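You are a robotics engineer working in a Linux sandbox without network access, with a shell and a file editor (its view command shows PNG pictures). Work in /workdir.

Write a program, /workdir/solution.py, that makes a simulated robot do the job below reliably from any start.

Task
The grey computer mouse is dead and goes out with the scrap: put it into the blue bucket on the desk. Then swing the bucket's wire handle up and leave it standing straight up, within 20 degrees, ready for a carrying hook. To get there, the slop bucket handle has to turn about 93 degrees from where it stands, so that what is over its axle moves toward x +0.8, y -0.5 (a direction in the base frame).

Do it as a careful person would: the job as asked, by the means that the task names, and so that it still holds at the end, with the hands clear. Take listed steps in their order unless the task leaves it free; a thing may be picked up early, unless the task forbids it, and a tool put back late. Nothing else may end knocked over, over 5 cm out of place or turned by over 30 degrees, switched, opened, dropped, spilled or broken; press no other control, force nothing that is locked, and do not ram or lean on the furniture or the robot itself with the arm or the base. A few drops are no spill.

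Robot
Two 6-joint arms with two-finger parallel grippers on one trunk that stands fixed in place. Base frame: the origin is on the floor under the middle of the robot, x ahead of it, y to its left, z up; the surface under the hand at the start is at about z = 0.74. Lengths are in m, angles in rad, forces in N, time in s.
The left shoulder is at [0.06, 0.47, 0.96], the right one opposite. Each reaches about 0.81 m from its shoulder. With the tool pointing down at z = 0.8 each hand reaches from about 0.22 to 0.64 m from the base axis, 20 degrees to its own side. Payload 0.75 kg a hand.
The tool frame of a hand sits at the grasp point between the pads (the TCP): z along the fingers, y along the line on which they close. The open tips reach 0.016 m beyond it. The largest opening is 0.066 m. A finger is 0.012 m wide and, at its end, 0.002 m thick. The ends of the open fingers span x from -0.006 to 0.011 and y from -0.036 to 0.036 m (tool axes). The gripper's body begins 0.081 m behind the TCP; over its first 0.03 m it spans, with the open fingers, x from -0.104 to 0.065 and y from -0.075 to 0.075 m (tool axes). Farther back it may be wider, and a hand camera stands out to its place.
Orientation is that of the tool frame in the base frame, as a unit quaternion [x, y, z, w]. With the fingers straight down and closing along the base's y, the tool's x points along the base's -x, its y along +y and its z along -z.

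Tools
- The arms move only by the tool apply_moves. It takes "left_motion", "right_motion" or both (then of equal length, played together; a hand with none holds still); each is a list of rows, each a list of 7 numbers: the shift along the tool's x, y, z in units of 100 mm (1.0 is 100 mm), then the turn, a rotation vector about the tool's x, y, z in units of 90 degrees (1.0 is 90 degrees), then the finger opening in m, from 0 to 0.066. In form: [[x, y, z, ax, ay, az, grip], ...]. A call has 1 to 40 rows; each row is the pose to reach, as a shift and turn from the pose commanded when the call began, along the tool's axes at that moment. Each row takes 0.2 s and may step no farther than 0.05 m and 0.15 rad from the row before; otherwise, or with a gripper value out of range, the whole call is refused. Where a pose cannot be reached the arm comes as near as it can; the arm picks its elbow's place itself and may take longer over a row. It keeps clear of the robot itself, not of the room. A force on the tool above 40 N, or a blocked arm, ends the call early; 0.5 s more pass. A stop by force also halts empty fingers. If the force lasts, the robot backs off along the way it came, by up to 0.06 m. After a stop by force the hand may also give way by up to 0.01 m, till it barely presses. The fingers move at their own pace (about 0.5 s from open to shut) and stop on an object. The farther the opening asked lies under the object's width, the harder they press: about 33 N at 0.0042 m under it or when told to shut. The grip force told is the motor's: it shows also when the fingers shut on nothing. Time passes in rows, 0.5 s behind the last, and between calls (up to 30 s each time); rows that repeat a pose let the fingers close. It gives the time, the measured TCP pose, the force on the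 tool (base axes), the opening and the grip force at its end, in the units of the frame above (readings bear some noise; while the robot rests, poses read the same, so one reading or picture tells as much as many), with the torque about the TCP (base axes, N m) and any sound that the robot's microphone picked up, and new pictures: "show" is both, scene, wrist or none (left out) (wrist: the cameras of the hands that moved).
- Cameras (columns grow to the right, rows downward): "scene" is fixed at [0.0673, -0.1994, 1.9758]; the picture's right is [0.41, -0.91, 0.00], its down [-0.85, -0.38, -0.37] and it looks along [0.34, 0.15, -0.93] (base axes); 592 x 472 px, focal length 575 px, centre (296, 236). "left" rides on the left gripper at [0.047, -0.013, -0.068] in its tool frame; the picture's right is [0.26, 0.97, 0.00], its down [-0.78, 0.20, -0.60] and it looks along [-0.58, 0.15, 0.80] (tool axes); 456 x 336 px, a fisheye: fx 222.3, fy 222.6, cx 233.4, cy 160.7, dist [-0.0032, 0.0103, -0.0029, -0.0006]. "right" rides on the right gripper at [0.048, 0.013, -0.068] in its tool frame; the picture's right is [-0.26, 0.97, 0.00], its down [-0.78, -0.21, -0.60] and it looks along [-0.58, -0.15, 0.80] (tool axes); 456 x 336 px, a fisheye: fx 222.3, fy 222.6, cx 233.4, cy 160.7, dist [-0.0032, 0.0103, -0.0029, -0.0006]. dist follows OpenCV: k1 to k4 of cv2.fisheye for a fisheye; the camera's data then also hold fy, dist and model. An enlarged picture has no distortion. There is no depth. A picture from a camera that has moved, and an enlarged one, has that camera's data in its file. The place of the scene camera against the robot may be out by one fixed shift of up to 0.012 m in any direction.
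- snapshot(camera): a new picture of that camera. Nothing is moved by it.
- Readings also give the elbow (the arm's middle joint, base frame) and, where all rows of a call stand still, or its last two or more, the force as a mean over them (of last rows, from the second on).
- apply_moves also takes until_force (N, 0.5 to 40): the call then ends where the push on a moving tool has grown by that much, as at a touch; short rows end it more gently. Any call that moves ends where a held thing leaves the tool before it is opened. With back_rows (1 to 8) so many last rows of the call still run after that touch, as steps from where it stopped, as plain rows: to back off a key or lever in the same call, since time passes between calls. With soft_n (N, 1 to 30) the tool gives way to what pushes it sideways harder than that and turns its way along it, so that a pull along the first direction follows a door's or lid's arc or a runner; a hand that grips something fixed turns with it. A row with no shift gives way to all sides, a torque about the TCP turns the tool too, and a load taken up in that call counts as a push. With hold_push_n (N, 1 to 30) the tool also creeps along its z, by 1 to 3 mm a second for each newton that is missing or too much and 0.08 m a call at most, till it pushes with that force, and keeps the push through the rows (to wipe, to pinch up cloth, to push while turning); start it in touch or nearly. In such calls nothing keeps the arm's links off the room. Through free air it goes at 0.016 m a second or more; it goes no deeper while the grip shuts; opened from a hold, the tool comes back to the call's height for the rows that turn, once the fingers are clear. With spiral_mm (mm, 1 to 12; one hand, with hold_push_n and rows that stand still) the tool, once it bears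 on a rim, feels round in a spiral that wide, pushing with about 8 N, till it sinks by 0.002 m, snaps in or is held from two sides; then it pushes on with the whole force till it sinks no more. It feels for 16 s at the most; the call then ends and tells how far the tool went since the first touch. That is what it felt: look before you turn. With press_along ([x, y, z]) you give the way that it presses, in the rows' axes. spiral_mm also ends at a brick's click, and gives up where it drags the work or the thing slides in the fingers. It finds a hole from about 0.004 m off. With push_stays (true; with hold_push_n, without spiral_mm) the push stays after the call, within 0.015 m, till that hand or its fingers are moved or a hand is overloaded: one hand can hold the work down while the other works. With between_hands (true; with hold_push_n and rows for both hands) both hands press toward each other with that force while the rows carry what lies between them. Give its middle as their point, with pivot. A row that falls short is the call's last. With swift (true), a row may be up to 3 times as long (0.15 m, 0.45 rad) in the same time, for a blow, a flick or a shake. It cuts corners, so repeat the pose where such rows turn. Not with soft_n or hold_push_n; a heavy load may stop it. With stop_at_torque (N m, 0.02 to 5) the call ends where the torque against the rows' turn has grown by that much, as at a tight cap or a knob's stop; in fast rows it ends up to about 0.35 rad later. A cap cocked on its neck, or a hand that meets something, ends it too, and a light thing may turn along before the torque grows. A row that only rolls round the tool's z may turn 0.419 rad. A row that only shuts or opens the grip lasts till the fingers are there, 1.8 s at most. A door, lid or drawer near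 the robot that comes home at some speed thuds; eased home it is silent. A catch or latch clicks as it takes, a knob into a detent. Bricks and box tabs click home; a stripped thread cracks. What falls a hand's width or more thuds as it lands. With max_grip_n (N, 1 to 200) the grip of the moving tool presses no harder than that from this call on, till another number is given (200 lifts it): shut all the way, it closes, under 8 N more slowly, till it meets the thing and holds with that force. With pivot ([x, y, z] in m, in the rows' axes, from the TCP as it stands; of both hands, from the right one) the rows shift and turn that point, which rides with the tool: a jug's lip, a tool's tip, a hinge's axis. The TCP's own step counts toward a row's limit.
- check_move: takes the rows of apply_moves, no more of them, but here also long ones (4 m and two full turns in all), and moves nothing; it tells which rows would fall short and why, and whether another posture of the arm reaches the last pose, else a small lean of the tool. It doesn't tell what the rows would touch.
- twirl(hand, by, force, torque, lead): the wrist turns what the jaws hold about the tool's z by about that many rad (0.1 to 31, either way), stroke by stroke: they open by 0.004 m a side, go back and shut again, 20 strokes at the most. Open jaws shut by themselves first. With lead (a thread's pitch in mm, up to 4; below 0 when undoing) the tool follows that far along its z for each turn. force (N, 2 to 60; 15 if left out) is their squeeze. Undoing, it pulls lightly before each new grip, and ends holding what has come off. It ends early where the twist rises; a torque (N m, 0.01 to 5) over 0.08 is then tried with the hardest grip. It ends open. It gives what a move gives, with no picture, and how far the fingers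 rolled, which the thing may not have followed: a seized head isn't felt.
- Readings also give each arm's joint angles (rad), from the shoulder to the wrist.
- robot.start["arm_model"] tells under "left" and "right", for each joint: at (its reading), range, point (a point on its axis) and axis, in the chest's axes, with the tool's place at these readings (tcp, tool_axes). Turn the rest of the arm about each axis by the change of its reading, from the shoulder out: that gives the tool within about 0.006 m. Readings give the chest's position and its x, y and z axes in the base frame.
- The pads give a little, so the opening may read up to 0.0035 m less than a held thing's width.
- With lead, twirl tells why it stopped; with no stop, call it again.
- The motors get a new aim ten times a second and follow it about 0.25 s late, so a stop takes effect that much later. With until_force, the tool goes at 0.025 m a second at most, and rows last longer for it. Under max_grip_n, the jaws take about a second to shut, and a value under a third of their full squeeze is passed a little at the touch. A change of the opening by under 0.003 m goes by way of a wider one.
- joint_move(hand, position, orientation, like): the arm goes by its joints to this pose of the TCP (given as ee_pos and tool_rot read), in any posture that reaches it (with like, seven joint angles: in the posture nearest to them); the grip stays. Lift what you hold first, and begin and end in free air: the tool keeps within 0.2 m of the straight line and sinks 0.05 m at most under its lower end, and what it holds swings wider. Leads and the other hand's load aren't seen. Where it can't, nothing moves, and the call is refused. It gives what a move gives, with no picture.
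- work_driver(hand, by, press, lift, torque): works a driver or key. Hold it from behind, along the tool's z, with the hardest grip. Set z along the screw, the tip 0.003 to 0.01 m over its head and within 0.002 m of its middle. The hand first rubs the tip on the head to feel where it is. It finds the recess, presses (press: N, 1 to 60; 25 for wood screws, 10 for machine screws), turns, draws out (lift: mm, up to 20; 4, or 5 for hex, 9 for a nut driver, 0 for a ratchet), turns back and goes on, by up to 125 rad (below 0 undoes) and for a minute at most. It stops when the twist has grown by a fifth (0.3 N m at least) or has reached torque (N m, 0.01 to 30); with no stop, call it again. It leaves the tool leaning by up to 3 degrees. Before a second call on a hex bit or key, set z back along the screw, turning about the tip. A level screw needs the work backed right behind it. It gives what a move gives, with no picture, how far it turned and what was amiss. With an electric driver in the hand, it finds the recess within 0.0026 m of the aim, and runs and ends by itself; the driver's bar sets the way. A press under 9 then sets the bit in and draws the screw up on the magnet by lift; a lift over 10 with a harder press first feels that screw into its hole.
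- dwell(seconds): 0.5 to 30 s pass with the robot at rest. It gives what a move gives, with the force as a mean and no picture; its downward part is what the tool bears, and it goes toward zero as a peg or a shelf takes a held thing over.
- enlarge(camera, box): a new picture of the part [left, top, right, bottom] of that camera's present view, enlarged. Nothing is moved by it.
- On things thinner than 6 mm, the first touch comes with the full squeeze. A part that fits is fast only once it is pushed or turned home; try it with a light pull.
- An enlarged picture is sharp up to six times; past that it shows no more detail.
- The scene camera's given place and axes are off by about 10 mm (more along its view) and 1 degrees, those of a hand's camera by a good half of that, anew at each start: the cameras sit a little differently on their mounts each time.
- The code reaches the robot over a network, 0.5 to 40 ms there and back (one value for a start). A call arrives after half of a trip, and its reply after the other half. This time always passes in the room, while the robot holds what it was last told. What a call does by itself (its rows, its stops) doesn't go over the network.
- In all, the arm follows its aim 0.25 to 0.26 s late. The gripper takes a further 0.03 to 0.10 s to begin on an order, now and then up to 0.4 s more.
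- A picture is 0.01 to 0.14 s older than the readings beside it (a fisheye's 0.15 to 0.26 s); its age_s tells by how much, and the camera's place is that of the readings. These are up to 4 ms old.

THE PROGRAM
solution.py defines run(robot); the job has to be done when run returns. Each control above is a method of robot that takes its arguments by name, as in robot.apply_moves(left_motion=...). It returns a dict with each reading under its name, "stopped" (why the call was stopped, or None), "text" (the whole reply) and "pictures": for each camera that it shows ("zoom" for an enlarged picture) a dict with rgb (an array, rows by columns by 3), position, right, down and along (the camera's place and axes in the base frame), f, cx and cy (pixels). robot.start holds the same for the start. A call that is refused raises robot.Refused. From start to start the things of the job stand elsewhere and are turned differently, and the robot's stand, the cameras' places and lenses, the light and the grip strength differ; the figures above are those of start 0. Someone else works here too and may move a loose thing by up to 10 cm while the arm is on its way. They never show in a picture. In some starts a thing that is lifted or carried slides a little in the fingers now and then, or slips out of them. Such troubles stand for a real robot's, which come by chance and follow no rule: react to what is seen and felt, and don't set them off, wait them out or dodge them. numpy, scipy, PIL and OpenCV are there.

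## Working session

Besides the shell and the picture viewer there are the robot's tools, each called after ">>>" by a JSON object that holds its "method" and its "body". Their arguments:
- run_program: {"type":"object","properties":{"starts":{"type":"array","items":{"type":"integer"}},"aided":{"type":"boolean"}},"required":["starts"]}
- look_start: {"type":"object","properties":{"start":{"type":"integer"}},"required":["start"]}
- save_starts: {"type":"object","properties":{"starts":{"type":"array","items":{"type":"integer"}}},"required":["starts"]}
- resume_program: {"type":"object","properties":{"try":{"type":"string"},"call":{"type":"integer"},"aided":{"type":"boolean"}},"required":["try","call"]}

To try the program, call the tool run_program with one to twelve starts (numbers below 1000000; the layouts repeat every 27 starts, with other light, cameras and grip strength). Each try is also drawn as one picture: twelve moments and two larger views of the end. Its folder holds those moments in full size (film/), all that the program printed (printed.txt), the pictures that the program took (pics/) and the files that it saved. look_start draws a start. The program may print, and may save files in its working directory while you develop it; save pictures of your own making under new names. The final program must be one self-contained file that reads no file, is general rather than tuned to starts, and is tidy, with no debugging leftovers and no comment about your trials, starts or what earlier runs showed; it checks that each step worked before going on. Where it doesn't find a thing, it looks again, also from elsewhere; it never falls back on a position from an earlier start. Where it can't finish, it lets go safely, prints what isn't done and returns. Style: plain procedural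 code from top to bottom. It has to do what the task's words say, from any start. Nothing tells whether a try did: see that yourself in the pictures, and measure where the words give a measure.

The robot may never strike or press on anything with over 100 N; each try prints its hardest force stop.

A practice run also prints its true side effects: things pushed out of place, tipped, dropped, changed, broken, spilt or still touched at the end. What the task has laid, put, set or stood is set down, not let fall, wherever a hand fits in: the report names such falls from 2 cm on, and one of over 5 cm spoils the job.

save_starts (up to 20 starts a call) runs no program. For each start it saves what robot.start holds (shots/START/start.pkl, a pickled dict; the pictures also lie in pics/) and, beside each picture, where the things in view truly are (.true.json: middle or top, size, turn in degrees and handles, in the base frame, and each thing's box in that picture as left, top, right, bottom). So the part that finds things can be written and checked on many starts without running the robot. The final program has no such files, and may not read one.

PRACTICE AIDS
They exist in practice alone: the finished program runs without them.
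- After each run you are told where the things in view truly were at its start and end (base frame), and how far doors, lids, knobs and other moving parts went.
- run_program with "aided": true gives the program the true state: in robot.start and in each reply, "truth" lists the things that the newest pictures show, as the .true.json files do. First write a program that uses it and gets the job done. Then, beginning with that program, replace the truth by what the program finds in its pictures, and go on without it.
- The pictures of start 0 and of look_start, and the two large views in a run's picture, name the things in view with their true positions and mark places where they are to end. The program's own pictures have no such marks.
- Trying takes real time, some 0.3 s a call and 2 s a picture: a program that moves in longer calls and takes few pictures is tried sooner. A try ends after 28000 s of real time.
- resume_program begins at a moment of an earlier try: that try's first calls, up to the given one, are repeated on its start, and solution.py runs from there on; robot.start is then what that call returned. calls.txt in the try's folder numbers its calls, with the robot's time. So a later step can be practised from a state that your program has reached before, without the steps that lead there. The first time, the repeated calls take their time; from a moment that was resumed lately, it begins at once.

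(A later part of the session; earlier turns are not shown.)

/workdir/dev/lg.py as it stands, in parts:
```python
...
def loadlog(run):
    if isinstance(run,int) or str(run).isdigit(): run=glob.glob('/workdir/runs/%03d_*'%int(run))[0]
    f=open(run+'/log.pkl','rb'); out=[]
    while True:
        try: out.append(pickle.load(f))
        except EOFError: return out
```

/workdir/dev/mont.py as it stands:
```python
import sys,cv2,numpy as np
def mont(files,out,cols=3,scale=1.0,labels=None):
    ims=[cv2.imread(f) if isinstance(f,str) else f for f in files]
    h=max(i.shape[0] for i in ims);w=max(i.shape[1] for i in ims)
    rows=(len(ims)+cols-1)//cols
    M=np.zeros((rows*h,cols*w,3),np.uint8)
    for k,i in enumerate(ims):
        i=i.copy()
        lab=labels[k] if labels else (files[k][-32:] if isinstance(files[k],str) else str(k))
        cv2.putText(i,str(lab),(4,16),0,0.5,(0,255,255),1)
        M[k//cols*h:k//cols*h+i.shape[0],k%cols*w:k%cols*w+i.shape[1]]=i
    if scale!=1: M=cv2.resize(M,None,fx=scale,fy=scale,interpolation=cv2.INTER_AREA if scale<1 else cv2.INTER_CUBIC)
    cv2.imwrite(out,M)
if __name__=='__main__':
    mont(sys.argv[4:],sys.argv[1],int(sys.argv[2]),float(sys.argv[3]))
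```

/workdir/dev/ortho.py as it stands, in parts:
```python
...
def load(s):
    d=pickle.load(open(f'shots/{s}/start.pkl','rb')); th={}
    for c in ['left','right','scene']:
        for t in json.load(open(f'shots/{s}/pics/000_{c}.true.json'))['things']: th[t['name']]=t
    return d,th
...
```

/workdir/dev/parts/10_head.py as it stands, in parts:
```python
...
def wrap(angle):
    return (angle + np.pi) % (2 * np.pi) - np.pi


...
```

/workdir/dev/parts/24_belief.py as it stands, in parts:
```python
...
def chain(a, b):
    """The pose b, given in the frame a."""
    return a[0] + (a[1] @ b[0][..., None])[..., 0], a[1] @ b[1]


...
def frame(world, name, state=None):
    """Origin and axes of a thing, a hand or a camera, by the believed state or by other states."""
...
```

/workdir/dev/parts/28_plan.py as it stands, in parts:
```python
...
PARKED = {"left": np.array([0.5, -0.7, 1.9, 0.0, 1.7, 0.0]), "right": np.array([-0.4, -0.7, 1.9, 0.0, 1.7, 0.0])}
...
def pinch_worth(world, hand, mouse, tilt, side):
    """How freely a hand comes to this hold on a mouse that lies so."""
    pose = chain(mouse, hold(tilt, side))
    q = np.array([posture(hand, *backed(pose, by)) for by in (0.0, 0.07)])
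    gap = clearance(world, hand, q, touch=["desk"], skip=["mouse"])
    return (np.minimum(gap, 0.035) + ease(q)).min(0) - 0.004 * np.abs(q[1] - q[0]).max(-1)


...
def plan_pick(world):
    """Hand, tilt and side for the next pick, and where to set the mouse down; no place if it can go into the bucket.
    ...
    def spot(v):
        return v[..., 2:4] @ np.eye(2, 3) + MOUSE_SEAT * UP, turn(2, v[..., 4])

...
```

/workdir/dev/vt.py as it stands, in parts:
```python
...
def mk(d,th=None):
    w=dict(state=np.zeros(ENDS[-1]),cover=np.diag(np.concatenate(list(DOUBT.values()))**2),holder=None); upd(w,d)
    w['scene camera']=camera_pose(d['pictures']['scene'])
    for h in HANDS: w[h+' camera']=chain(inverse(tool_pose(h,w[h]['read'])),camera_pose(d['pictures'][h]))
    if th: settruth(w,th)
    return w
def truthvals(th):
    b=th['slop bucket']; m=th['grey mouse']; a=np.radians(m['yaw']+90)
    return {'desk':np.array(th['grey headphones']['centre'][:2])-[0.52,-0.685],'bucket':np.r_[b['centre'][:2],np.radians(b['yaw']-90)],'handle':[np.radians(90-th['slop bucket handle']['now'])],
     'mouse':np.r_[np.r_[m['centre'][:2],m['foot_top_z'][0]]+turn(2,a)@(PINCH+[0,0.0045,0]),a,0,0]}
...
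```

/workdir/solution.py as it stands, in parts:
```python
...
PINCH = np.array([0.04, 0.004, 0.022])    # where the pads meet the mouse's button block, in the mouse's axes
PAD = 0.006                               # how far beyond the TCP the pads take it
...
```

```bash
cd /workdir && cat dev/parts/26_clear.py dev/parts/28_plan.py dev/parts/30_motion.py
```

```text
# ---------------------------------------------------------------- keeping clear

def within(world, thing, points):
    """The points' x, y and z in a thing's own frame."""
    origin, axes = frame(world, thing)
    return np.moveaxis((points - origin) @ axes, -1, 0)


def furniture_distance(world, points):
    x, y, z = within(world, "desk", points)
    off = y - MONITOR_CENTRE[1]
    screen = np.maximum(MONITOR_RADIUS - np.hypot(x - MONITOR_CENTRE[0], np.clip(off, -MONITOR_HALF, MONITOR_HALF)), 0.6 - x)
    square = np.maximum(screen, 0) ** 2 + np.maximum(np.abs(off) - MONITOR_HALF, 0) ** 2
    for box in FURNITURE:
        square = np.minimum(square, sum((v - np.clip(v, low, high)) ** 2 for v, (low, high) in zip((x, y, z), box)))
    return np.minimum(np.sqrt(square), np.hypot(np.maximum(points[..., 0] - BEAM_FRONT, 0), np.maximum(z - BEAM_TOP, 0)))


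def desk_distance(world, points):
    return points[..., 2] - DESK_TOP


def bucket_distance(world, points):
    x, y, z = within(world, "bucket", points)
    r, wall = np.hypot(x, y), np.interp(z, [DESK_TOP, BUCKET_TOP], [FOOT_RADIUS, MOUTH_RADIUS]) - 0.002
    lip = np.hypot(r - (RIM_RADIUS - 0.005), z - (BUCKET_TOP - 0.005)) - 0.005
    return np.minimum(np.hypot(r - wall, np.maximum(z - BUCKET_TOP, 0)) - 0.003, lip)


def handle_distance(world, points):
    out, along, across = within(world, "handle", points)
    wire = np.hypot(np.hypot(np.maximum(out, 0), along) - WIRE_RADIUS, np.hypot(across, np.minimum(out, 0))) - WIRE_THICK
    grip = np.hypot(np.hypot(out - WIRE_RADIUS, across), np.maximum(np.abs(along) - GRIP_HALF + GRIP_THICK, 0))
    return np.minimum(wire, grip - GRIP_THICK)


def ball_distance(points, centres, radii):
    square = np.sum(points ** 2, -1)[..., None] - 2 * points @ centres.T + np.sum(centres ** 2, -1)
    return (np.sqrt(np.abs(square)) - radii).min(-1)


def mouse_distance(world, points):
    origin, axes = frame(world, "mouse")
    return ball_distance(points, origin + MOUSE_BALLS[:, :3] @ axes.T, MOUSE_BALLS[:, 3])


OBSTACLES = {"furniture": furniture_distance, "desk": desk_distance, "bucket": bucket_distance,
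             "handle": handle_distance, "mouse": mouse_distance}


def clearance(world, hand, q, load=None, touch=(), skip=()):
    """The least gap (m) round the arm at the postures q, or -1 where it cannot stand so.

    The fingers and their load may touch what `touch` names; what `skip` names is left out."""
    fit = joint_room(q - joint_error(world, hand)) > 0.06
    gap = np.full(fit.shape, -1.0)
    points, radii = arm_balls(hand, q[fit], OPEN, load)
    other = other_hand(hand)
    centres, sizes = arm_balls(other, joints(world, other))
    d = ball_distance(points, centres[::3], sizes[::3] + 0.035)
    for name, distance in OBSTACLES.items():
        if name not in skip and not (name == "mouse" and load):
            some = slice(LINK_ENDS[4] if name in touch else None)
            d[:, some] = np.minimum(d[:, some], distance(world, points[:, some]))
    inner, outer = slice(0, LINK_ENDS[1], 2), slice(LINK_ENDS[3], None)
    own = (np.linalg.norm(points[:, outer, None] - points[:, None, inner], axis=-1) - radii[inner]).min(-1)
    foot = np.linalg.norm(points[:, outer] - SHOULDER[hand] + 0.06 * UP, axis=-1) - 0.11
    d[:, outer] = np.minimum(d[:, outer], np.minimum(own, foot))
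    gap[fit] = (d - radii).min(-1)
    return gap


def between(a, b):
    n = int(np.abs((b - a) * [1, 1, 1, 0.4, 0.5, 0.3]).max() / 0.035) + 2
    return a + np.linspace(0, 1, n)[:, None] * (b - a)


def route(world, hand, goal, margin=0.035):
    """Postures from where the arm stands to the goal that keep clear of everything, or None."""
    start, load = joints(world, hand), load_of(world, hand)
    rng = np.random.default_rng(0)
    weight = np.array([1, 1, 0.8, 0.3, 0.4, 0.2])

    def gap(q):
        return clearance(world, hand, q, load)

    ends = np.array([start, goal])
    at_ends = gap(ends)

    def free(q):
        eased = at_ends - 0.004 + 0.1 * np.linalg.norm((q[:, None] - ends) * weight, axis=-1)
        return gap(q) >= np.minimum(margin, eased.min(1))

    if free(between(start, goal)).all():
        return ends[1:]
    trees = [([start], [-1]), ([goal], [-1])]
    low, high = np.maximum(ends.min(0) - 0.8, JOINT_LOW), np.minimum(ends.max(0) + 0.8, JOINT_HIGH)
    for k in range(600):
        target, met = rng.uniform(low, high), False
        for reach, (nodes, parents) in zip((12, None), trees[::1 if k % 2 else -1]):
            nearest = np.argmin(np.linalg.norm((np.array(nodes) - target) * weight, axis=1))
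            steps = between(nodes[nearest], target)[1:reach]
            count = np.argmin(np.r_[free(steps), False])
            if count == 0:
                break
            target, met = steps[count - 1], reach is None and count == len(steps)
            nodes.append(target)
            parents.append(nearest)
        if met:
            break
    else:
        return None
    halves = []
    for nodes, parents in trees:
        chain = [len(nodes) - 1]
        while parents[chain[-1]] >= 0:
            chain.append(parents[chain[-1]])
        halves.append([nodes[i] for i in chain])
    corners = halves[0][::-1] + halves[1][1:]
    path = np.vstack([between(a, b) for a, b in zip(corners, corners[1:])])
    for _ in range(80):
        i, j = np.sort(rng.choice(len(path), 2, replace=False))
        cut = between(path[i], path[j])
        if free(cut).all():
            path = np.vstack([path[:i], cut, path[j + 1:]])
    return path[1:]


# ---------------------------------------------------------------- planning

PARKED = {"left": np.array([0.5, -0.7, 1.9, 0.0, 1.7, 0.0]), "right": np.array([-0.4, -0.7, 1.9, 0.0, 1.7, 0.0])}
SCOOP_HEIGHT = 0.955              # where a fingertip passes under the lying handle
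MOUSE_SEAT = DESK_TOP + 0.0015    # between the bare desk and the top of the mouse pad


def optimum(worth, centre, spread, first=1500, rounds=5, count=200):
    """The best worth and values that a narrowing random search finds within centre +- spread."""
    rng = np.random.default_rng(1)
    best, width = np.zeros((1, len(centre))), 1.0
    for n in [first] + [count] * rounds:
        trials = best[rng.integers(len(best), size=n)] + width * rng.uniform(-1, 1, (n, len(centre)))
        trials = np.vstack([best, np.clip(trials, -1, 1)])
        worths = np.nan_to_num(worth(centre + trials * spread), nan=-9.0)
        best, width = trials[np.argsort(-worths)[:8]], min(0.55 * width, 0.4)
    return worths.max(), centre + best[0] * spread


def ease(q):
    """A small cost (m of clearance) for postures near a joint's limit or with the wrist stretched straight."""
    return 0.06 * np.minimum(joint_room(q) - 0.3, 0) + 0.05 * np.minimum(np.abs(q[..., 4]) - 0.35, 0)


def hold(tilt, side):
    """The tool's pose in the mouse's frame for a pinch of its buttons; a tilt above 0 leans the hand beyond the nose."""
    axes = turn(1, tilt) @ tool_axes(-UP, np.multiply.outer(np.where(side > 0, 1, -1), [0.0, 1.0, 0.0]))
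    return PINCH - PAD * axes[..., 2], axes


def backed(pose, by):
    return pose[0] - by * pose[1][..., 2], pose[1]


def pinch_worth(world, hand, mouse, tilt, side):
    """How freely a hand comes to this hold on a mouse that lies so."""
    pose = chain(mouse, hold(tilt, side))
    q = np.array([posture(hand, *backed(pose, by)) for by in (0.0, 0.07)])
    gap = clearance(world, hand, q, touch=["desk"], skip=["mouse"])
    return (np.minimum(gap, 0.035) + ease(q)).min(0) - 0.004 * np.abs(q[1] - q[0]).max(-1)


def bucket_postures(world, load, v, height):
    """The left arm's postures that hold the mouse over the bucket's floor; v is its shift, yaw, roll and pitch."""
    centre = frame(world, "bucket")[0]
    way = SHOULDER["left"] - centre
    axes = turn(2, np.arctan2(way[1], way[0]) + v[..., 2]) @ turn(0, v[..., 3]) @ turn(1, v[..., 4])
    lowest = (axes[..., 2, :] @ MOUSE_SKIN.T).min(-1)
    origin = centre + np.stack([v[..., 0], v[..., 1], height - lowest], -1)
    return posture("left", *chain((origin, axes), inverse(load)))


def floor_pose(world, load, **effort):
    """How well, and how, a held mouse can be laid on the bucket's floor: clear of the wall and as flat as may be."""
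    def worth(v):
        q = bucket_postures(world, load, v, BUCKET_FLOOR - 0.006)
        gap = clearance(world, "left", q, load, touch=["desk"])
        return np.minimum(gap, 0.02) + 0.3 * ease(q) - 0.008 * v[:, 4] ** 2 - 0.03 * v[:, 3] ** 2

    return optimum(worth, np.array([0, 0, 0, 0, -0.3]), np.array([0.05, 0.05, np.pi, 0.25, 1.0]), **effort)


def plan_entry(world):
    """The left arm's postures from above the rim down to the floor, with the mouse as it is held now."""
    load = load_of(world, "left")
    v = floor_pose(world, load, first=6000, rounds=7)[1]
    heights = np.linspace(BUCKET_FLOOR - 0.006, BUCKET_TOP + 0.04, 16)
    path = [bucket_postures(world, load, v, heights[0])]
    for height in heights[1:]:
        def worth(trials):
            q = bucket_postures(world, load, trials, height)
            gap = clearance(world, "left", np.array([q, (q + path[-1]) / 2]), load, touch=["desk"]).min(0)
            return np.minimum(gap, 0.035) + 0.3 * ease(q) - 0.03 * np.sum((q - path[-1]) ** 2, -1)

        v = optimum(worth, v, np.array([0.015, 0.015, 0.1, 0.08, 0.15]), first=100, rounds=2, count=60)[1]
        path.append(bucket_postures(world, load, v, height))
    return np.array(path[::-1])


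def desk_under(world, points):
    """How far these points are from the desk's front edge."""
    x, y, _ = within(world, "desk", points)
    return np.minimum(x - np.interp(np.abs(y), CUT_OUT[:, 1], CUT_OUT[:, 0]), 0.55 - np.abs(y))


def plan_pick(world):
    """Hand, tilt and side for the next pick, and where to set the mouse down; no place if it can go into the bucket.

    Only the left arm reaches the bucket's floor, and best with the mouse's nose toward it."""
    mouse = frame(world, "mouse")
    tilts = np.radians([-45, -25, 0, 25, 45])
    into = {side: [floor_pose(world, inverse(hold(tilt, side)), rounds=4, count=100)[0] for tilt in tilts] for side in (-1, 1)}

    def left_worth(pose, tilt, side):
        entry = np.where(side > 0, np.interp(tilt, tilts, into[1]) - 0.002, np.interp(tilt, tilts, into[-1]))
        return pinch_worth(world, "left", pose, tilt, side) + 1.5 * (entry - 0.02) - 0.004 * tilt ** 2

    def spot(v):
        return v[..., 2:4] @ np.eye(2, 3) + MOUSE_SEAT * UP, turn(2, v[..., 4])

    direct, v = optimum(lambda v: left_worth(mouse, v[:, 0], v[:, 1]), np.zeros(2), np.array([0.85, 1]), first=200, rounds=1)
    plans = [(direct + 0.012, "left", *v, None)]
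    for hand in HANDS:
        def worth(v):
            first = pinch_worth(world, hand, mouse, v[:, 0], v[:, 1]) - 0.004 * v[:, 0] ** 2
            v = np.where(first[:, None] > 0, v, np.nan)
            pose = spot(v)
            balls = pose[0][:, None] + MOUSE_BALLS[:, :3] @ np.swapaxes(pose[1], 1, 2)
            lying = np.min([desk_under(world, balls), bucket_distance(world, balls) - 0.02, furniture_distance(world, balls) - 0.02], (0, 2))
            worths = np.array([first, pinch_worth(world, hand, pose, v[:, 0], v[:, 1]), np.minimum(lying, 0.035),
                               left_worth(pose, v[:, 5], -1)])
            return 0.7 * worths.min(0) + 0.3 * worths.mean(0)

        best, v = optimum(worth, np.array([0, 0, 0.38, 0.0, 2.2, 0.45]), np.array([0.85, 1, 0.14, 0.3, 0.8, 0.4]), first=8000, rounds=7)
        plans.append((best, hand, v[0], v[1], spot(v)))
    return max(plans, key=lambda plan: plan[0])


def lifting_axes(world, lift, v):
    """At a lift from the side where the handle lies: the wire's axes (outward, along, onward) and the tool's.

    v tells where on the wire the fingers are (0 at the grip), and their swing, tilt and twist there."""
    bearing = world["state"][SLOT["bucket"]][2] + world["handle side"]
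    wire = turn(2, bearing) @ turn(1, -lift) @ turn(2, v[..., 0])
    return wire, wire @ turn(2, v[..., 1]) @ turn(1, v[..., 2]) @ turn(0, v[..., 3]) @ tool_axes([-1.0, 0.0, 0.0], UP)


def scoop_pose(world, v, radius, height):
    """The tool's pose with the inner corner of the lower fingertip at this distance from the bucket's axis and this height."""
    wire, axes = lifting_axes(world, 0.0, v)
    inward = np.sum(axes[..., 0] * wire[..., 0], -1) < -0.25
    corner = np.where(inward[..., None], FINGER_TIP[0], FINGER_TIP[2]) - np.multiply.outer(np.sign(np.cos(v[..., 3])), [0, OPEN / 2, 0])
    return chain((frame(world, "bucket")[0] + radius * wire[..., 0] + height * UP, axes), (-corner, np.eye(3)))


def pushing_pose(world, lift, v, slack=0.0):
    """The tool's pose with the handle at this lift lying on the lower finger, or that much clear of it."""
    wire, axes = lifting_axes(world, lift, v)
    thick = np.interp(np.abs(v[..., 0]), [0.3, 0.38], [GRIP_THICK, WIRE_THICK])
    seat = np.stack([0.0025 + 0 * thick, np.sign(np.cos(v[..., 3])) * (thick + slack - OPEN / 2), 0.015 - 0.022 / np.cos(v[..., 1]) ** 0.7], -1)
    return chain((frame(world, "handle")[0] + WIRE_RADIUS * wire[..., 0], axes), (-seat, np.eye(3)))


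def sweep_poses(world, v, last):
    """From where the handle has cleared the rim to the last lift; the hand turns from its low stance to its high one."""
    first = np.arcsin(0.35 / np.maximum(np.cos(v[..., 0]), 0.45))
    return [pushing_pose(world, first + t * (last - first), v[..., :4] + t * (v[..., 4:] - v[..., :4])) for t in np.linspace(0, 1, 6)]


def postures_along(hand, poses, q):
    path = []
    for pose in poses:
        q = posture_near(hand, *pose, q)
        path.append(q)


def plan_lift(world):
    """The hand, its first posture and its stances, low and high, for swinging the handle up."""
    plans = []
    for hand, flipped, twist in [(h, f, t) for h in HANDS for f in (False, True) for t in (0, np.pi)]:
        def postures(v):
            under = scoop_pose(world, v[..., :4], RIM_RADIUS, SCOOP_HEIGHT)
            sweep = sweep_poses(world, v, np.pi / 2)
            poses = [backed(under, 0.05), under, *sweep, backed(sweep[-1], 0.05)]
            return postures_along(hand, poses, posture(hand, *poses[0], flipped))

        def worth(v):
            q = postures(v)
            q[:, joint_room(q).min(0) < 0.06] = np.nan
            gap = clearance(world, hand, q, touch=["bucket"], skip=["handle", "mouse"])
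            awkward = (v - centre) ** 2 @ [0.004, 0.008, 0.03, 0.05, 0.008, 0.005, 0.012, 0.02]
            on_wire = np.interp(np.abs(v[:, 0]), [0.0, 0.18, 0.24, 0.3], [0.003, 0.0, 0.0, 0.014])
            return (np.minimum(gap, 0.03) + 0.6 * ease(q)).min(0) - awkward - on_wire - 0.002 * np.sum(np.diff(q, axis=0) ** 2, (0, 2))

        centre = np.array([0, 0, 0, twist] * 2)
        best, v = optimum(worth, centre, np.array([1.15, 1.05, 0.55, 0.3, 0.9, 1.1, 0.8, 0.5]), first=1500, rounds=6, count=120)
        plans.append((best, hand, postures(v)[0], v))
    return max(plans, key=lambda plan: plan[0])


# ---------------------------------------------------------------- moving the arms

def new_arm(robot, hand):
    """What is known of one arm: its readings, its commanded pose and how far its joints trail."""
    arm = {"robot": robot, "hand": hand, "grip": OPEN, "load": None, "lift_lag": 0.085}
    note(arm, robot.start)
    arm["aim"], arm["lead"] = arm["pose"], np.zeros(6)
    return arm


def note(arm, reply):
    hand = arm["hand"]
    arm["pose"] = np.array(reply[hand + "_ee_pos"]), Rotation.from_quat(reply[hand + "_tool_rot"]).as_matrix()
    arm["q"] = np.delete(np.array(reply[hand + "_joint angles"]), 2) * JOINT_SIGN[hand]
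    arm["width"] = reply[hand + "_grip_width"]
    arm["force"] = np.array(reply[hand + "_contact_force"])


def lever(hand, q):
    """How far the wrist stands out from the shoulder; the shoulder's friction grows with it."""
    return np.linalg.norm((links(hand, q)[3][0] - SHOULDER[hand])[..., :2], axis=-1)


def resample(hand, path, step):
    """The path as rows of even pace, with a gentle beginning and end."""
    t = np.linspace(0, len(path) - 1, 20 * len(path))
    fine = np.column_stack([np.interp(t, np.arange(len(path)), joint) for joint in path.T])
    p, r = tool_pose(hand, fine)
    twist = np.linalg.norm(rotvec(r[1:] @ np.swapaxes(r[:-1], 1, 2)), axis=1)
    cost = np.max([np.linalg.norm(np.diff(p, axis=0), axis=1) / step, twist / min(0.1, 6 * step),
                   np.abs(np.diff(fine, axis=0)).max(1) / 0.12], axis=0)
    run = np.r_[0, np.cumsum(cost)]
    pace = np.r_[0.5, np.ones(max(0, int(np.ceil(run[-1] - 1.3)))), 0.55, 0.25]
    marks = np.cumsum(pace) / pace.sum() * run[-1]
    return np.column_stack([np.interp(marks, run, joint) for joint in fine.T])


def send(arm, positions, axes, **options):
    """Play tool poses as rows. Tells whether they ran without a stop."""
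    for k in range(0, len(positions), 40):
        (p0, r0), p, r = arm["aim"], positions[k:k + 40], axes[k:k + 40]
        rows = np.column_stack([(p - p0) @ r0 * 10, rotvec(r0.T @ r) / (np.pi / 2), np.full(len(p), arm["grip"])])
        reply = arm["robot"].apply_moves(**{arm["hand"] + "_motion": rows.tolist()}, **options)
        note(arm, reply)
        arm["aim"] = p[-1], r[-1]
        if reply["stopped"]:
            arm["aim"], arm["lead"] = arm["pose"], np.zeros(6)
            return False
    return True


def drive(arm, path, step=0.03, **options):
    """Follow postures; the command leads each joint by what friction holds it back."""
    hand, start = arm["hand"], arm["q"]
    goals = resample(hand, np.vstack([start, path]), step)
    friction = np.array([0.003, 0.003, 0.006, 0.004, 0.004, 0.005])
    commands, turned_at, lead = [], start.copy(), arm["lead"]
    wanted = lead.copy()
    for goal in np.vstack([goals, goals[-1]]):
        moving = np.abs(goal - turned_at) > 0.003
        full = friction * np.sign(goal - turned_at)
        if full[1] < 0:
            full[1] = -arm["lift_lag"] * lever(hand, goal)
        wanted[moving], turned_at[moving] = full[moving], goal[moving]
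        lead = lead + np.clip(wanted - lead, -0.018, 0.018)
        commands.append(goal + lead)
    arm["lead"] = lead
    if not send(arm, *tool_pose(hand, np.array(commands)), **options):
        return False
    arm["lead"] = commands[-1] - arm["q"]
    if np.abs(arm["lead"]).max() > 0.12:
        return repose(arm, goals[-1])
    if goals[-1, 1] - goals[-3, 1] < -0.01 and lever(hand, goals[-1]) > 0.25:
        arm["lift_lag"] += 0.5 * (np.clip(-arm["lead"][1] / lever(hand, goals[-1]), 0.03, 0.14) - arm["lift_lag"])
    return True


def repose(arm, q):
    """Go to a posture by the joints, when the wrist has ended up turned another way than planned."""
    hand = arm["hand"]
    p, r = tool_pose(hand, q)
    try:
        reply = arm["robot"].joint_move(hand=hand, position=p.tolist(), orientation=Rotation.from_matrix(r).as_quat().tolist(),
                                        like=np.insert(q * JOINT_SIGN[hand], 2, 0.0).tolist())
    except arm["robot"].Refused:
        arm["aim"], arm["lead"] = arm["pose"], np.zeros(6)
        return False
    note(arm, reply)
    arm["aim"], arm["lead"] = (arm["pose"], np.zeros(6)) if reply["stopped"] else ((p, r), np.clip(q - arm["q"], -0.06, 0.06))
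    return not reply["stopped"]


def glide(arm, position, axes, step=0.02, exact=False, **options):
    """Move the tool in a straight line; with `exact`, correct until the readings are there."""
    for _ in range(3 if exact else 1):
        path = straight(arm["hand"], arm["q"], position, axes)
        if joint_room(path).min() < 0.02 or not drive(arm, path, step, **options):
            return False
        if np.linalg.norm(arm["pose"][0] - position) < 0.003:
            break
    return True


def fingers(arm, opening, rows=4, **options):
    """Open or shut the fingers with the arm at rest."""
    arm["grip"] = opening
    p, r = arm["aim"]
    return send(arm, np.tile(p, (rows, 1)), np.tile(r, (rows, 1, 1)), **options)
```

```bash
cd /workdir && cat dev/spy.py dev/lg.py dev/vt.py dev/t2.py dev/t4.py
```

```text
import pickle as _pk, sys as _sys, time as _time
class Spy:
    def __init__(s,robot):
        s.r=robot; s.start=robot.start; s.Refused=robot.Refused; s.n=0; s.last=robot.start; s.f=open('log.pkl','wb'); s.t=open('trace.txt','w')
        _pk.dump((0,'start',{},robot.start,''),s.f); s.truth={t['name']:t for t in robot.start.get('truth',[])}
    def say(s,*a):
        with np.printoptions(precision=3,suppress=True,linewidth=200): print(*a,file=s.t,flush=True)
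    def __getattr__(s,name):
        fn=getattr(s.r,name)
        def call(**kw):
            st=[];f=_sys._getframe(1)
            while f and f.f_code.co_name!='run': st.append(f.f_code.co_name); f=f.f_back
            st='>'.join(st[::-1]); s.n+=1
            try: r=fn(**kw)
            except s.Refused as e:
                s.say(s.n,st,'REFUSED',e); raise
            for t in r.get('truth',[]) or []: s.truth[t['name']]=t
            _pk.dump((s.n,name,kw,r,st),s.f); s.f.flush()
            h=kw.get('hand') or ('left' if 'left_motion' in kw else 'right' if 'right_motion' in kw else None)
            if h:
                extra=[l for l in r['text'].split('\n') if not l.startswith(('time_s','left_','right_','chest','left joints allow','right joints allow'))]
                s.say('#%d'%s.n,r['time_s'],st,h,len(kw.get(h+'_motion',[])),r[h+'_ee_pos'],'F',r[h+'_contact_force'],'w',r[h+'_grip_width'],('!! '+' | '.join(extra)) if extra else '')
            else: s.say('#%d'%s.n,st,name,kw.get('camera',''))
            return r
        return call
_run=run
def run(robot):
    global SPY,dbg
    SPY=Spy(robot); dbg=SPY.say
    _run(SPY)
import pickle,glob
def loadlog(run):
    if isinstance(run,int) or str(run).isdigit(): run=glob.glob('/workdir/runs/%03d_*'%int(run))[0]
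    f=open(run+'/log.pkl','rb'); out=[]
    while True:
        try: out.append(pickle.load(f))
        except EOFError: return out
import sys,time,pickle; sys.path.insert(0,'/workdir/dev')
from ortho import load
from mont import mont
from lg import loadlog
from scipy.optimize import least_squares
for f in ('10_head','20_room','22_looks','24_belief','26_clear','28_plan'): exec(open(f'/workdir/dev/parts/{f}.py').read())
np.set_printoptions(precision=4,suppress=True,linewidth=220)
def upd(w,r):
    if 'left_ee_pos' not in r: return
    for h in HANDS: w.setdefault(h,{}).update(read=np.delete(np.array(r[h+'_joint angles']),2)*JOINT_SIGN[h],width=r[h+'_grip_width'])
def mk(d,th=None):
    w=dict(state=np.zeros(ENDS[-1]),cover=np.diag(np.concatenate(list(DOUBT.values()))**2),holder=None); upd(w,d)
    w['scene camera']=camera_pose(d['pictures']['scene'])
    for h in HANDS: w[h+' camera']=chain(inverse(tool_pose(h,w[h]['read'])),camera_pose(d['pictures'][h]))
    if th: settruth(w,th)
    return w
def truthvals(th):
    b=th['slop bucket']; m=th['grey mouse']; a=np.radians(m['yaw']+90)
    return {'desk':np.array(th['grey headphones']['centre'][:2])-[0.52,-0.685],'bucket':np.r_[b['centre'][:2],np.radians(b['yaw']-90)],'handle':[np.radians(90-th['slop bucket handle']['now'])],
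     'mouse':np.r_[np.r_[m['centre'][:2],m['foot_top_z'][0]]+turn(2,a)@(PINCH+[0,0.0045,0]),a,0,0]}
def settruth(w,th):
    for k,v in truthvals(th).items(): w['state'][SLOT[k]]=v
def draw(pic,edgesl,size=440,pad=25,box=None,mask=False):
    at=np.vstack([e['at'] for e in edgesl]); c=(at.max(0)+at.min(0))/2; h=(at.max(0)-at.min(0)).max()/2+pad
    if box: c,h=np.array(box[:2]),box[2]
    s=size/2/h; src=np.ascontiguousarray(pic['rgb'][...,::-1]); src=(255*(src/255)**0.7).astype(np.uint8)
    if mask: src[~pic['clear'],2]=120
    im=cv2.warpAffine(src,np.array([[s,0,size/2-s*c[0]],[0,s,size/2-s*c[1]]]),(size,size),flags=cv2.INTER_CUBIC)
    for e in edgesl:
        ok=e['weight']*np.exp(-0.25*(e['off']/e['blur'])**2) if 'off' in e else np.ones(len(e['at']))
        for p,o in zip((e['at']-c)*s+size/2,ok): cv2.circle(im,(int(round(p[0])),int(round(p[1]))),1,(0,255,0) if o>0.4 else (0,0,255),-1)
    return im
exec(open('dev/vt.py').read())
np.set_printoptions(precision=3)
ims=[];lab=[]
for s in range(40):
    d,th=load(s); w=mk(d); T=truthvals(th); w['state'][SLOT['bucket']]=[0.45,-3,0]; w['state'][SLOT['handle']]=HANDLE_DOWN; w['state'][SLOT['mouse']]=[.45,0,.742+PINCH[2],0,0,0]
    t=time.time(); pic=prepared(w,'scene',d['pictures']['scene']); out=[s]
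    def best(thing,states,reach,k,cov=None): 
        F=seek(w,pic,thing,states,reach)[:k]
        return sorted([refine(w,pic,f,w['cover'] if cov is None else cov)+(f[0],i) for i,f in enumerate(F)],key=lambda a:-a[0])
    q,x,e,_,_=best('desk',guessed(w,'desk',grid([0],np.arange(-.3,.41,.1))),0.1,2)[0]; believe(w,pic,[e],x,w['cover']); out+=['desk %.2f'%q,x[SLOT['desk']]-T['desk']]
    assume(w,'bucket',[.45,0,0],[.3,.3,.001])
    q,x,eb,_,_=best('bucket',guessed(w,'bucket',grid([.42],np.arange(-.6,.61,.2),[0])),0.15,2)[0]; w['state']=x
    B=np.radians(np.arange(0,360,5)); S=[]; gb=slopes(pic,'bucket',.7); gh=slopes(pic,'handle',.7)
    for y in guessed(w,'bucket',grid(*x[SLOT['bucket']][:2],B)):
        r=[]
        for g,t_ in ((gb,'bucket'),(gh,'handle')):
            e=outline(w,pic,t_,y)
            if len(e['at'])==0: r.append(0); continue
            e=match(g,e,0.0015*e['scale']); r.append((e['weight']*np.exp(-0.25*(e['off']/e['blur'])**2)-0.3).sum())
        S.append(r)
    S=np.array(S); S[:,0]-=np.median(S[:,0]); tot=S.sum(1); k=np.argmax(tot); far=np.abs(wrap(B-T['bucket'][2]))>0.35
    out+=['bucket %.2f'%q,x[SLOT['bucket']][:2]-T['bucket'][:2],'bear %d'%np.degrees(wrap(B[k]-T['bucket'][2])),S[k].round(1),tot[far].max().round(1),'dz %.3f'%x[SLOT['scene camera']][2]]
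    w['state'][SLOT['bucket']][2]=B[k]
    R=best('mouse',guessed(w,'mouse',grid([.3,.52],np.arange(-.6,.61,.22),[.742+PINCH[2]],np.radians(np.arange(-180,180,12)),[0],[0])),0.12,12)
    good=[r for r in R if np.linalg.norm((r[1][SLOT['mouse']]-T['mouse'])[:2])<0.05 and abs(wrap((r[1][SLOT['mouse']]-T['mouse'])[3]))<.3]; bad=[r for r in R if not any(r is g for g in good)]
    out+=['mouse']+['%.2f %.2f #%d'%(r[0][0],r[0][3],r[0][4]) if r else None for r in (good,bad)]+[(R[0][1][SLOT['mouse']]-T['mouse'])[[0,1,3]],'%.1fs'%(time.time()-t)]
    print(*out,flush=True)
exec(open('dev/vt.py').read())
np.set_printoptions(precision=2)
for s in eval(sys.argv[1]):
    d,th=load(s); w=mk(d,th); w['handle side']=0
    for h in HANDS: w[h]['read']=PARKED[h]
    t=time.time(); b,hand,tilt,side,spot=plan_pick(w); t1=time.time()
    out=[s,'pick %.3f'%b,hand,round(np.degrees(tilt)),int(np.sign(side))]+([spot[0][:2],round(np.degrees(np.arctan2(spot[1][1,0],spot[1][0,0])))] if spot else ['direct'])
    b,hand,q,v=plan_lift(w); out+=['| lift %.3f'%b,hand,np.degrees(v).round().astype(int),q,'%.1f %.1fs'%(t1-t,time.time()-t1)]
    print(*out,flush=True)
```

```bash
cd /workdir && cat dev/ortho.py dev/mont.py dev/gridv.py; ls runs; ls shots/6 shots/6/pics; cat > /tmp/a.py <<'E'
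exec(open('dev/vt.py').read())
np.set_printoptions(precision=3)
for s in range(27):
    d,th=load(s); T=truthvals(th)
    print(s,'desk',T['desk'],'bucket',T['bucket'][:2],round(np.degrees(wrap(T['bucket'][2]))),'pinch',T['mouse'][:3],'nose',round(np.degrees(wrap(T['mouse'][3]))))
print([ (k,v) for k,v in th.items()])
E
python /tmp/a.py
```

```text
import pickle,json,sys,numpy as np,cv2
sys.path.insert(0,'dev')
from base import project
def load(s):
    d=pickle.load(open(f'shots/{s}/start.pkl','rb')); th={}
    for c in ['left','right','scene']:
        for t in json.load(open(f'shots/{s}/pics/000_{c}.true.json'))['things']: th[t['name']]=t
    return d,th
def ortho(c,z,x0,x1,y0,y1,res,off=(0,0),grid=0.1):
    X,Y=np.meshgrid(np.arange(x1,x0,-res),np.arange(y1,y0,-res),indexing='ij')
    uv=project(c,np.stack([X+off[0],Y+off[1],X*0+z],-1).reshape(-1,3)).reshape(*X.shape,2).astype(np.float32)
    im=cv2.remap(np.ascontiguousarray(c['rgb'][...,::-1]),uv[...,0],uv[...,1],cv2.INTER_LINEAR)
    im=(255*(im/255)**0.7).astype(np.uint8)
    if grid:
        for x in np.arange(np.ceil(x0/grid)*grid,x1,grid):
            for y in np.arange(np.ceil(y0/grid)*grid,y1,grid):
                cv2.drawMarker(im,(int(round((y1-y)/res)),int(round((x1-x)/res))),(0,255,0),0,5)
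            cv2.putText(im,'%.2f'%x,(0,int((x1-x)/res)+4),0,0.35,(0,255,255))
        for y in np.arange(np.ceil(y0/grid)*grid,y1,grid): cv2.putText(im,'%.2f'%y,(int((y1-y)/res)-14,im.shape[0]-4),0,0.35,(0,255,255))
    return im
if __name__=='__main__':
    from mont import mont
    ims=[];lab=[]
    for z in (0.74,0.84,0.9,1.36):
        st=[]
        for s in range(40):
            d,th=load(s); off=np.array(th['grey headphones']['centre'][:2])-[0.52,-0.685]
            im=ortho(d['pictures']['scene'],z,0,1.0,-0.9,0.75,0.002,off,grid=0).astype(np.float32); im[im.sum(2)==0]=np.nan; st.append(im.astype(np.float16))
        st=np.array(st); im=np.concatenate([np.nan_to_num(np.nanmedian(st[:,k:k+50].astype(np.float32),0)).astype(np.uint8) for k in range(0,500,50)])
        for x in np.arange(0,1,0.1):
            for y in np.arange(-0.9,0.75,0.1):
                cv2.drawMarker(im,(int(round((0.75-y)/0.002)),int(round((1-x)/0.002))),(0,255,0),0,5)
                cv2.putText(im,'%.1f'%y,(int((0.75-y)/0.002)-14,495),0,0.35,(0,255,255))
            cv2.putText(im,'%.1f'%x,(0,int((1-x)/0.002)+4),0,0.35,(0,255,255))
        ims.append(im);lab.append(z)
    mont(ims,'dev/m1.png',2,1,lab)
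import sys,cv2,numpy as np
def mont(files,out,cols=3,scale=1.0,labels=None):
    ims=[cv2.imread(f) if isinstance(f,str) else f for f in files]
    h=max(i.shape[0] for i in ims);w=max(i.shape[1] for i in ims)
    rows=(len(ims)+cols-1)//cols
    M=np.zeros((rows*h,cols*w,3),np.uint8)
    for k,i in enumerate(ims):
        i=i.copy()
        lab=labels[k] if labels else (files[k][-32:] if isinstance(files[k],str) else str(k))
        cv2.putText(i,str(lab),(4,16),0,0.5,(0,255,255),1)
        M[k//cols*h:k//cols*h+i.shape[0],k%cols*w:k%cols*w+i.shape[1]]=i
    if scale!=1: M=cv2.resize(M,None,fx=scale,fy=scale,interpolation=cv2.INTER_AREA if scale<1 else cv2.INTER_CUBIC)
    cv2.imwrite(out,M)
if __name__=='__main__':
    mont(sys.argv[4:],sys.argv[1],int(sys.argv[2]),float(sys.argv[3]))
import sys,cv2,numpy as np
sys.path.insert(0,'/workdir/dev')
from mont import mont
def gridv(im,box,s,step=20,gamma=0.7):
    x0,y0,x1,y1=box
    c=cv2.resize(im[y0:y1,x0:x1],None,fx=s,fy=s,interpolation=cv2.INTER_CUBIC)
    c=(255*(c/255)**gamma).astype(np.uint8)
    for x in range((x0//step+1)*step,x1,step):
        for y in range((y0//step+1)*step,y1,step):
            cv2.circle(c,(int((x-x0)*s),int((y-y0)*s)),1,(0,255,0),-1)
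            cv2.putText(c,str(y),(0,int((y-y0)*s)+4),0,0.35,(0,255,255))
        cv2.putText(c,str(x),(int((x-x0)*s)-10,c.shape[0]-3),0,0.35,(0,255,255))
    return c
003_start2
004_start2
005_start2
006_start15
007_start2
008_start2
009_start15
009_start20
010_start20
010_start22
010_start25
011_start22
012_start22
shots/6:
pics
start.pkl

shots/6/pics:
000_left.json
000_left.png
000_left.true.json
000_right.json
000_right.png
000_right.true.json
000_scene.json
000_scene.png
000_scene.true.json
0 desk [0. 0.] bucket [0.457 0.096] 148 pinch [ 0.525 -0.417  0.765] nose -28
1 desk [0. 0.] bucket [0.477 0.128] -74 pinch [ 0.585 -0.417  0.765] nose -28
2 desk [0.  0.1] bucket [0.46  0.124] 104 pinch [ 0.579 -0.317  0.765] nose -28
3 desk [0.  0.1] bucket [0.465 0.178] 64 pinch [ 0.577 -0.317  0.765] nose -28
4 desk [0.  0.1] bucket [0.462 0.189] 178 pinch [ 0.587 -0.317  0.765] nose -28
5 desk [0.  0.1] bucket [0.422 0.085] 87 pinch [ 0.547 -0.339  0.765] nose -28
6 desk [0.   0.05] bucket [0.468 0.095] -60 pinch [ 0.593 -0.367  0.765] nose -28
7 desk [0.   0.05] bucket [0.435 0.165] 22 pinch [ 0.578 -0.367  0.765] nose -28
8 desk [0.  0.2] bucket [0.483 0.277] -9 pinch [ 0.59  -0.217  0.765] nose -28
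9 desk [0.  0.1] bucket [0.433 0.125] -108 pinch [ 0.547 -0.345  0.765] nose -28
10 desk [0.  0.1] bucket [0.444 0.285] 90 pinch [ 0.547 -0.126  0.765] nose -28
11 desk [0. 0.] bucket [0.463 0.089] -157 pinch [ 0.584 -0.417  0.765] nose -28
12 desk [-0.05  0.25] bucket [0.413 0.466] 96 pinch [0.497 0.017 0.765] nose -28
13 desk [0. 0.] bucket [0.461 0.122] 49 pinch [ 0.574 -0.417  0.765] nose -28
14 desk [0.  0.2] bucket [0.441 0.266] -51 pinch [ 0.523 -0.217  0.765] nose -28
15 desk [0.  0.1] bucket [0.443 0.152] 174 pinch [ 0.518 -0.317  0.765] nose -28
16 desk [0.   0.05] bucket [0.474 0.119] -45 pinch [ 0.547 -0.35   0.765] nose -28
17 desk [0. 0.] bucket [0.474 0.104] -154 pinch [ 0.578 -0.417  0.765] nose -28
18 desk [0. 0.] bucket [0.46  0.085] -114 pinch [ 0.59  -0.417  0.765] nose -28
19 desk [0.  0.1] bucket [0.419 0.119] 104 pinch [ 0.547 -0.345  0.765] nose -28
20 desk [0.  0.1] bucket [0.465 0.134] -108 pinch [ 0.517 -0.317  0.765] nose -28
21 desk [0.   0.05] bucket [0.438 0.107] 136 pinch [ 0.59  -0.367  0.765] nose -28
22 desk [0. 0.] bucket [0.444 0.073] 43 pinch [ 0.521 -0.417  0.765] nose -28
23 desk [0.   0.05] bucket [0.477 0.099] 134 pinch [ 0.547 -0.392  0.765] nose -28
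24 desk [0.  0.2] bucket [0.483 0.268] -110 pinch [ 0.592 -0.217  0.765] nose -28
25 desk [0. 0.] bucket [0.459 0.029] -178 pinch [ 0.516 -0.417  0.765] nose -28
26 desk [0.  0.2] bucket [0.432 0.297] 1 pinch [ 0.591 -0.217  0.765] nose -28
[('grey mouse', {'name': 'grey mouse', 'centre': [0.554, -0.202, 0.762], 'size': [0.073, 0.12, 0.038], 'yaw': -118.0, 'tilt': 0, 'foot_top_z': [0.743, 0.781], 'box': [402, 120, 436, 178]}), ('slop bucket', {'name': 'slop bucket', 'centre': [0.432, 0.297, 0.872], 'size': [0.28, 0.276, 0.265], 'yaw': 91.0, 'tilt': 0, 'foot_top_z': [0.74, 1.005], 'box': [90, 163, 264, 338]}), ('slop bucket handle', {'name': 'slop bucket handle', 'centre': [0.565, 0.299, 0.978], 'handles': [[0.578, 0.3, 0.977]], 'moves': 'turns', 'axis': [-0.02, 1.0, 0.0], 'pivot': [0.432, 0.297, 0.985], 'now': 93.0, 'shut_open': [93.0, -93.0], 'box': [89, 156, 264, 270]}), ('grey headphones', {'name': 'grey headphones', 'centre': [0.52, -0.485, 1.121], 'size': [0.156, 0.08, 0.178], 'yaw': -90.0, 'tilt': 0, 'foot_top_z': [1.032, 1.21], 'box': [587, 65, 592, 97]}), ('blue memory card', {'name': 'blue memory card', 'centre': [0.21, 0.61, 0.759], 'size': [0.024, 0.032, 0.002], 'yaw': -90.0, 'tilt': 90, 'foot_top_z': [0.743, 0.775], 'box': [59, 404, 77, 410]}), ('memory card rack', {'name': 'memory card rack', 'centre': [0.25, 0.61, 0.747], 'size': [0.04, 0.114, 0.014], 'yaw': -90.0, 'tilt': 0, 'foot_top_z': [0.74, 0.754], 'box': [53, 372, 83, 418]}), ('channel one fader', {'name': 'channel one fader', 'centre': [0.492, -0.655, 0.802], 'handles': [[0.492, -0.655, 0.803]], 'moves': 'slides', 'axis': [0.98, 0.0, 0.19], 'now': -0.0, 'shut_open': [0.0, 0.055]})]
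```

View /workdir/shots/6/pics/000_scene.png

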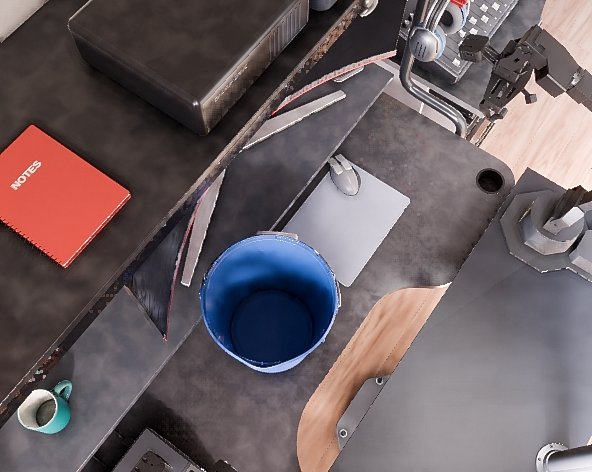

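```bash
cd /workdir && ls runs/*/pics | grep -i zoom | head; for f in $(ls runs/*/pics/*zoom*.json | head -3); do echo $f; cat $f | tr -d ' \n' | cut -c1-700; echo; done; cat shots/2/pics/000_scene.json | tr -d ' \n'; echo; cat > /tmp/a.py <<'E'
exec(open('dev/vt.py').read())
L=loadlog(12)
for n,name,kw,r,st in L[:4]: print(n,name,list(r.keys())); 
print(L[2][3]['text'])
E
python /tmp/a.py
```

```text
001_zoom.json
001_zoom.png
002_zoom.json
002_zoom.png
006_zoom.json
006_zoom.png
007_zoom.json
007_zoom.png
014_zoom.json
014_zoom.png
runs/003_start2/pics/001_zoom.json
{"position":[0.2188,0.1649,1.9498],"right":[-0.5993,-0.8005,0.0],"down":[-0.779,0.5833,-0.2302],"along":[0.1843,-0.138,-0.9731],"f":3412.3,"cx":-181.9,"cy":908.6,"age_s":0.018}

runs/003_start2/pics/002_zoom.json
{"position":[0.2188,0.1649,1.9498],"right":[-0.5993,-0.8005,0.0],"down":[-0.779,0.5833,-0.2302],"along":[0.1843,-0.138,-0.9731],"f":1364.9,"cx":451.8,"cy":221.8,"age_s":0.038}

runs/003_start2/pics/006_zoom.json
{"position":[0.5072,-0.2691,0.8934],"right":[0.6758,0.7371,-0.0012],"down":[0.5907,-0.5405,0.5991],"along":[0.4409,-0.4057,-0.8007],"f":333.1,"cx":212.2,"cy":229.5,"age_s":0.193}

{"position":[0.2188,0.1649,1.9498],"right":[-0.5993,-0.8005,0.0],"down":[-0.779,0.5833,-0.2302],"along":[0.1843,-0.138,-0.9731],"f":578.4,"cx":296.0,"cy":236.0,"age_s":0.021}
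0 start ['stopped', 'text', 'time_s', 'left_ee_pos', 'left_tool_rot', 'left_contact_force', 'left_ft_torque', 'left_grip_width', 'left_gripper_force', 'left_joint angles', 'left_elbow', 'right_ee_pos', 'right_tool_rot', 'right_contact_force', 'right_ft_torque', 'right_grip_width', 'right_gripper_force', 'right_joint angles', 'right_elbow', 'chest position', 'chest axes', 'truth', 'pictures', 'arm_model']
1 enlarge ['stopped', 'text', '5.90 times; it has an f, cx and cy of its own', 'truth', 'pictures']
2 enlarge ['stopped', 'text', '2.19 times; it has an f, cx and cy of its own', 'truth', 'pictures']
3 apply_moves ['stopped', 'text', 'time_s', 'left_ee_pos', 'left_tool_rot', 'left_contact_force', 'left_ft_torque', 'left_grip_width', 'left_gripper_force', 'left_joint angles', 'left_elbow', 'right_ee_pos', 'right_tool_rot', 'right_contact_force', 'right_ft_torque', 'right_grip_width', 'right_gripper_force', 'right_joint angles', 'right_elbow', "right joints allow a turn about the tool's z of", 'chest position', 'chest axes', 'truth', 'pictures']
2.19 times; it has an f, cx and cy of its own
```

```bash
cd /workdir && python - <<'E'
import re
def sub(f,a,b):
    s=open(f).read(); assert a in s,(f,a); open(f,'w').write(s.replace(a,b))
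sub('dev/parts/28_plan.py','''    return PINCH - PAD * axes[..., 2], axes
''','''    rearward = np.multiply.outer(np.minimum(tilt, 0), [0.018, 0.0, -0.005])
    return PINCH + rearward - PAD * axes[..., 2], axes
''')
sub('dev/parts/26_clear.py','''        chain = [len(nodes) - 1]
        while parents[chain[-1]] >= 0:
            chain.append(parents[chain[-1]])
        halves.append([nodes[i] for i in chain])''','''        trail = [len(nodes) - 1]
        while parents[trail[-1]] >= 0:
            trail.append(parents[trail[-1]])
        halves.append([nodes[i] for i in trail])''')
E
cat > dev/t4p.py <<'E'
exec(open('dev/vt.py').read())
np.set_printoptions(precision=2)
for s in eval(sys.argv[1]):
    d,th=load(s); w=mk(d,th); w['handle side']=0
    for h in HANDS: w[h]['read']=PARKED[h]
    t=time.time(); b,hand,tilt,side,spot=plan_pick(w); t1=time.time()
    out=[s,'pick %.3f'%b,hand,round(np.degrees(tilt)),int(np.sign(side)),'first %.3f'%pinch_worth(w,hand,frame(w,'mouse'),np.array([tilt]),np.array([side]))[0]]+([spot[0][:2],round(np.degrees(np.arctan2(spot[1][1,0],spot[1][0,0])))] if spot else ['direct'])
    print(*out,'%.1fs'%(t1-t),flush=True)
E
export OMP_NUM_THREADS=1 OPENBLAS_NUM_THREADS=1; (python dev/t4p.py "range(14)" > /tmp/o1 2>&1 &  python dev/t4p.py "range(14,27)" > /tmp/o2 2>&1; wait); cat /tmp/o1 /tmp/o2
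```

```text
0 pick 0.030 right -34 1 first 0.034 [ 0.36 -0.11] 148 1.8s
1 pick 0.020 right -45 -1 first 0.020 [ 0.38 -0.11] 136 1.2s
2 pick 0.023 right -49 1 first 0.024 [ 0.36 -0.1 ] 144 1.3s
3 pick 0.025 right -49 1 first 0.026 [ 0.36 -0.08] 130 1.3s
4 pick 0.019 right -46 -1 first 0.018 [ 0.36 -0.13] 120 1.1s
5 pick 0.025 right -29 1 first 0.033 [ 0.35 -0.15] 144 1.4s
6 pick 0.015 right -48 -1 first 0.014 [ 0.37 -0.11] 148 1.0s
7 pick 0.024 right -49 1 first 0.025 [ 0.36 -0.09] 140 1.2s
8 pick 0.017 right -47 -1 first 0.016 [0.34 0.01] 89 1.0s
9 pick 0.032 right -30 1 first 0.034 [ 0.36 -0.1 ] 148 1.3s
10 pick 0.030 right -30 1 first 0.030 [ 0.36 -0.08] 111 1.2s
11 pick 0.020 right -45 -1 first 0.021 [ 0.37 -0.13] 142 1.0s
12 pick 0.043 left -27 -1 first 0.034 direct 1.1s
13 pick 0.027 right -49 1 first 0.029 [ 0.38 -0.11] 143 1.3s
14 pick 0.034 right -14 1 first 0.034 [ 0.36 -0.04] 120 1.7s
15 pick 0.033 right -23 1 first 0.034 [ 0.36 -0.1 ] 143 1.5s
16 pick 0.032 right -32 1 first 0.034 [ 0.37 -0.09] 149 1.3s
17 pick 0.024 right -49 1 first 0.025 [ 0.38 -0.11] 143 1.2s
18 pick 0.016 right -47 -1 first 0.016 [ 0.37 -0.14] 141 1.1s
19 pick 0.031 right -35 1 first 0.034 [ 0.35 -0.12] 148 1.4s
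20 pick 0.033 right -24 1 first 0.034 [ 0.36 -0.1 ] 136 1.4s
21 pick 0.016 right -47 -1 first 0.016 [ 0.36 -0.15] 137 1.0s
22 pick 0.025 right -25 1 first 0.034 [ 0.36 -0.16] 140 1.4s
23 pick 0.031 right -27 -1 first 0.034 [ 0.37 -0.11] 140 1.2s
24 pick 0.016 right -47 -1 first 0.015 [ 0.34 -0.05] 131 1.2s
25 pick 0.012 right -27 1 first 0.034 [ 0.36 -0.2 ] 135 1.4s
26 pick 0.016 right -47 -1 first 0.016 [ 0.36 -0.05] 125 1.2s
```

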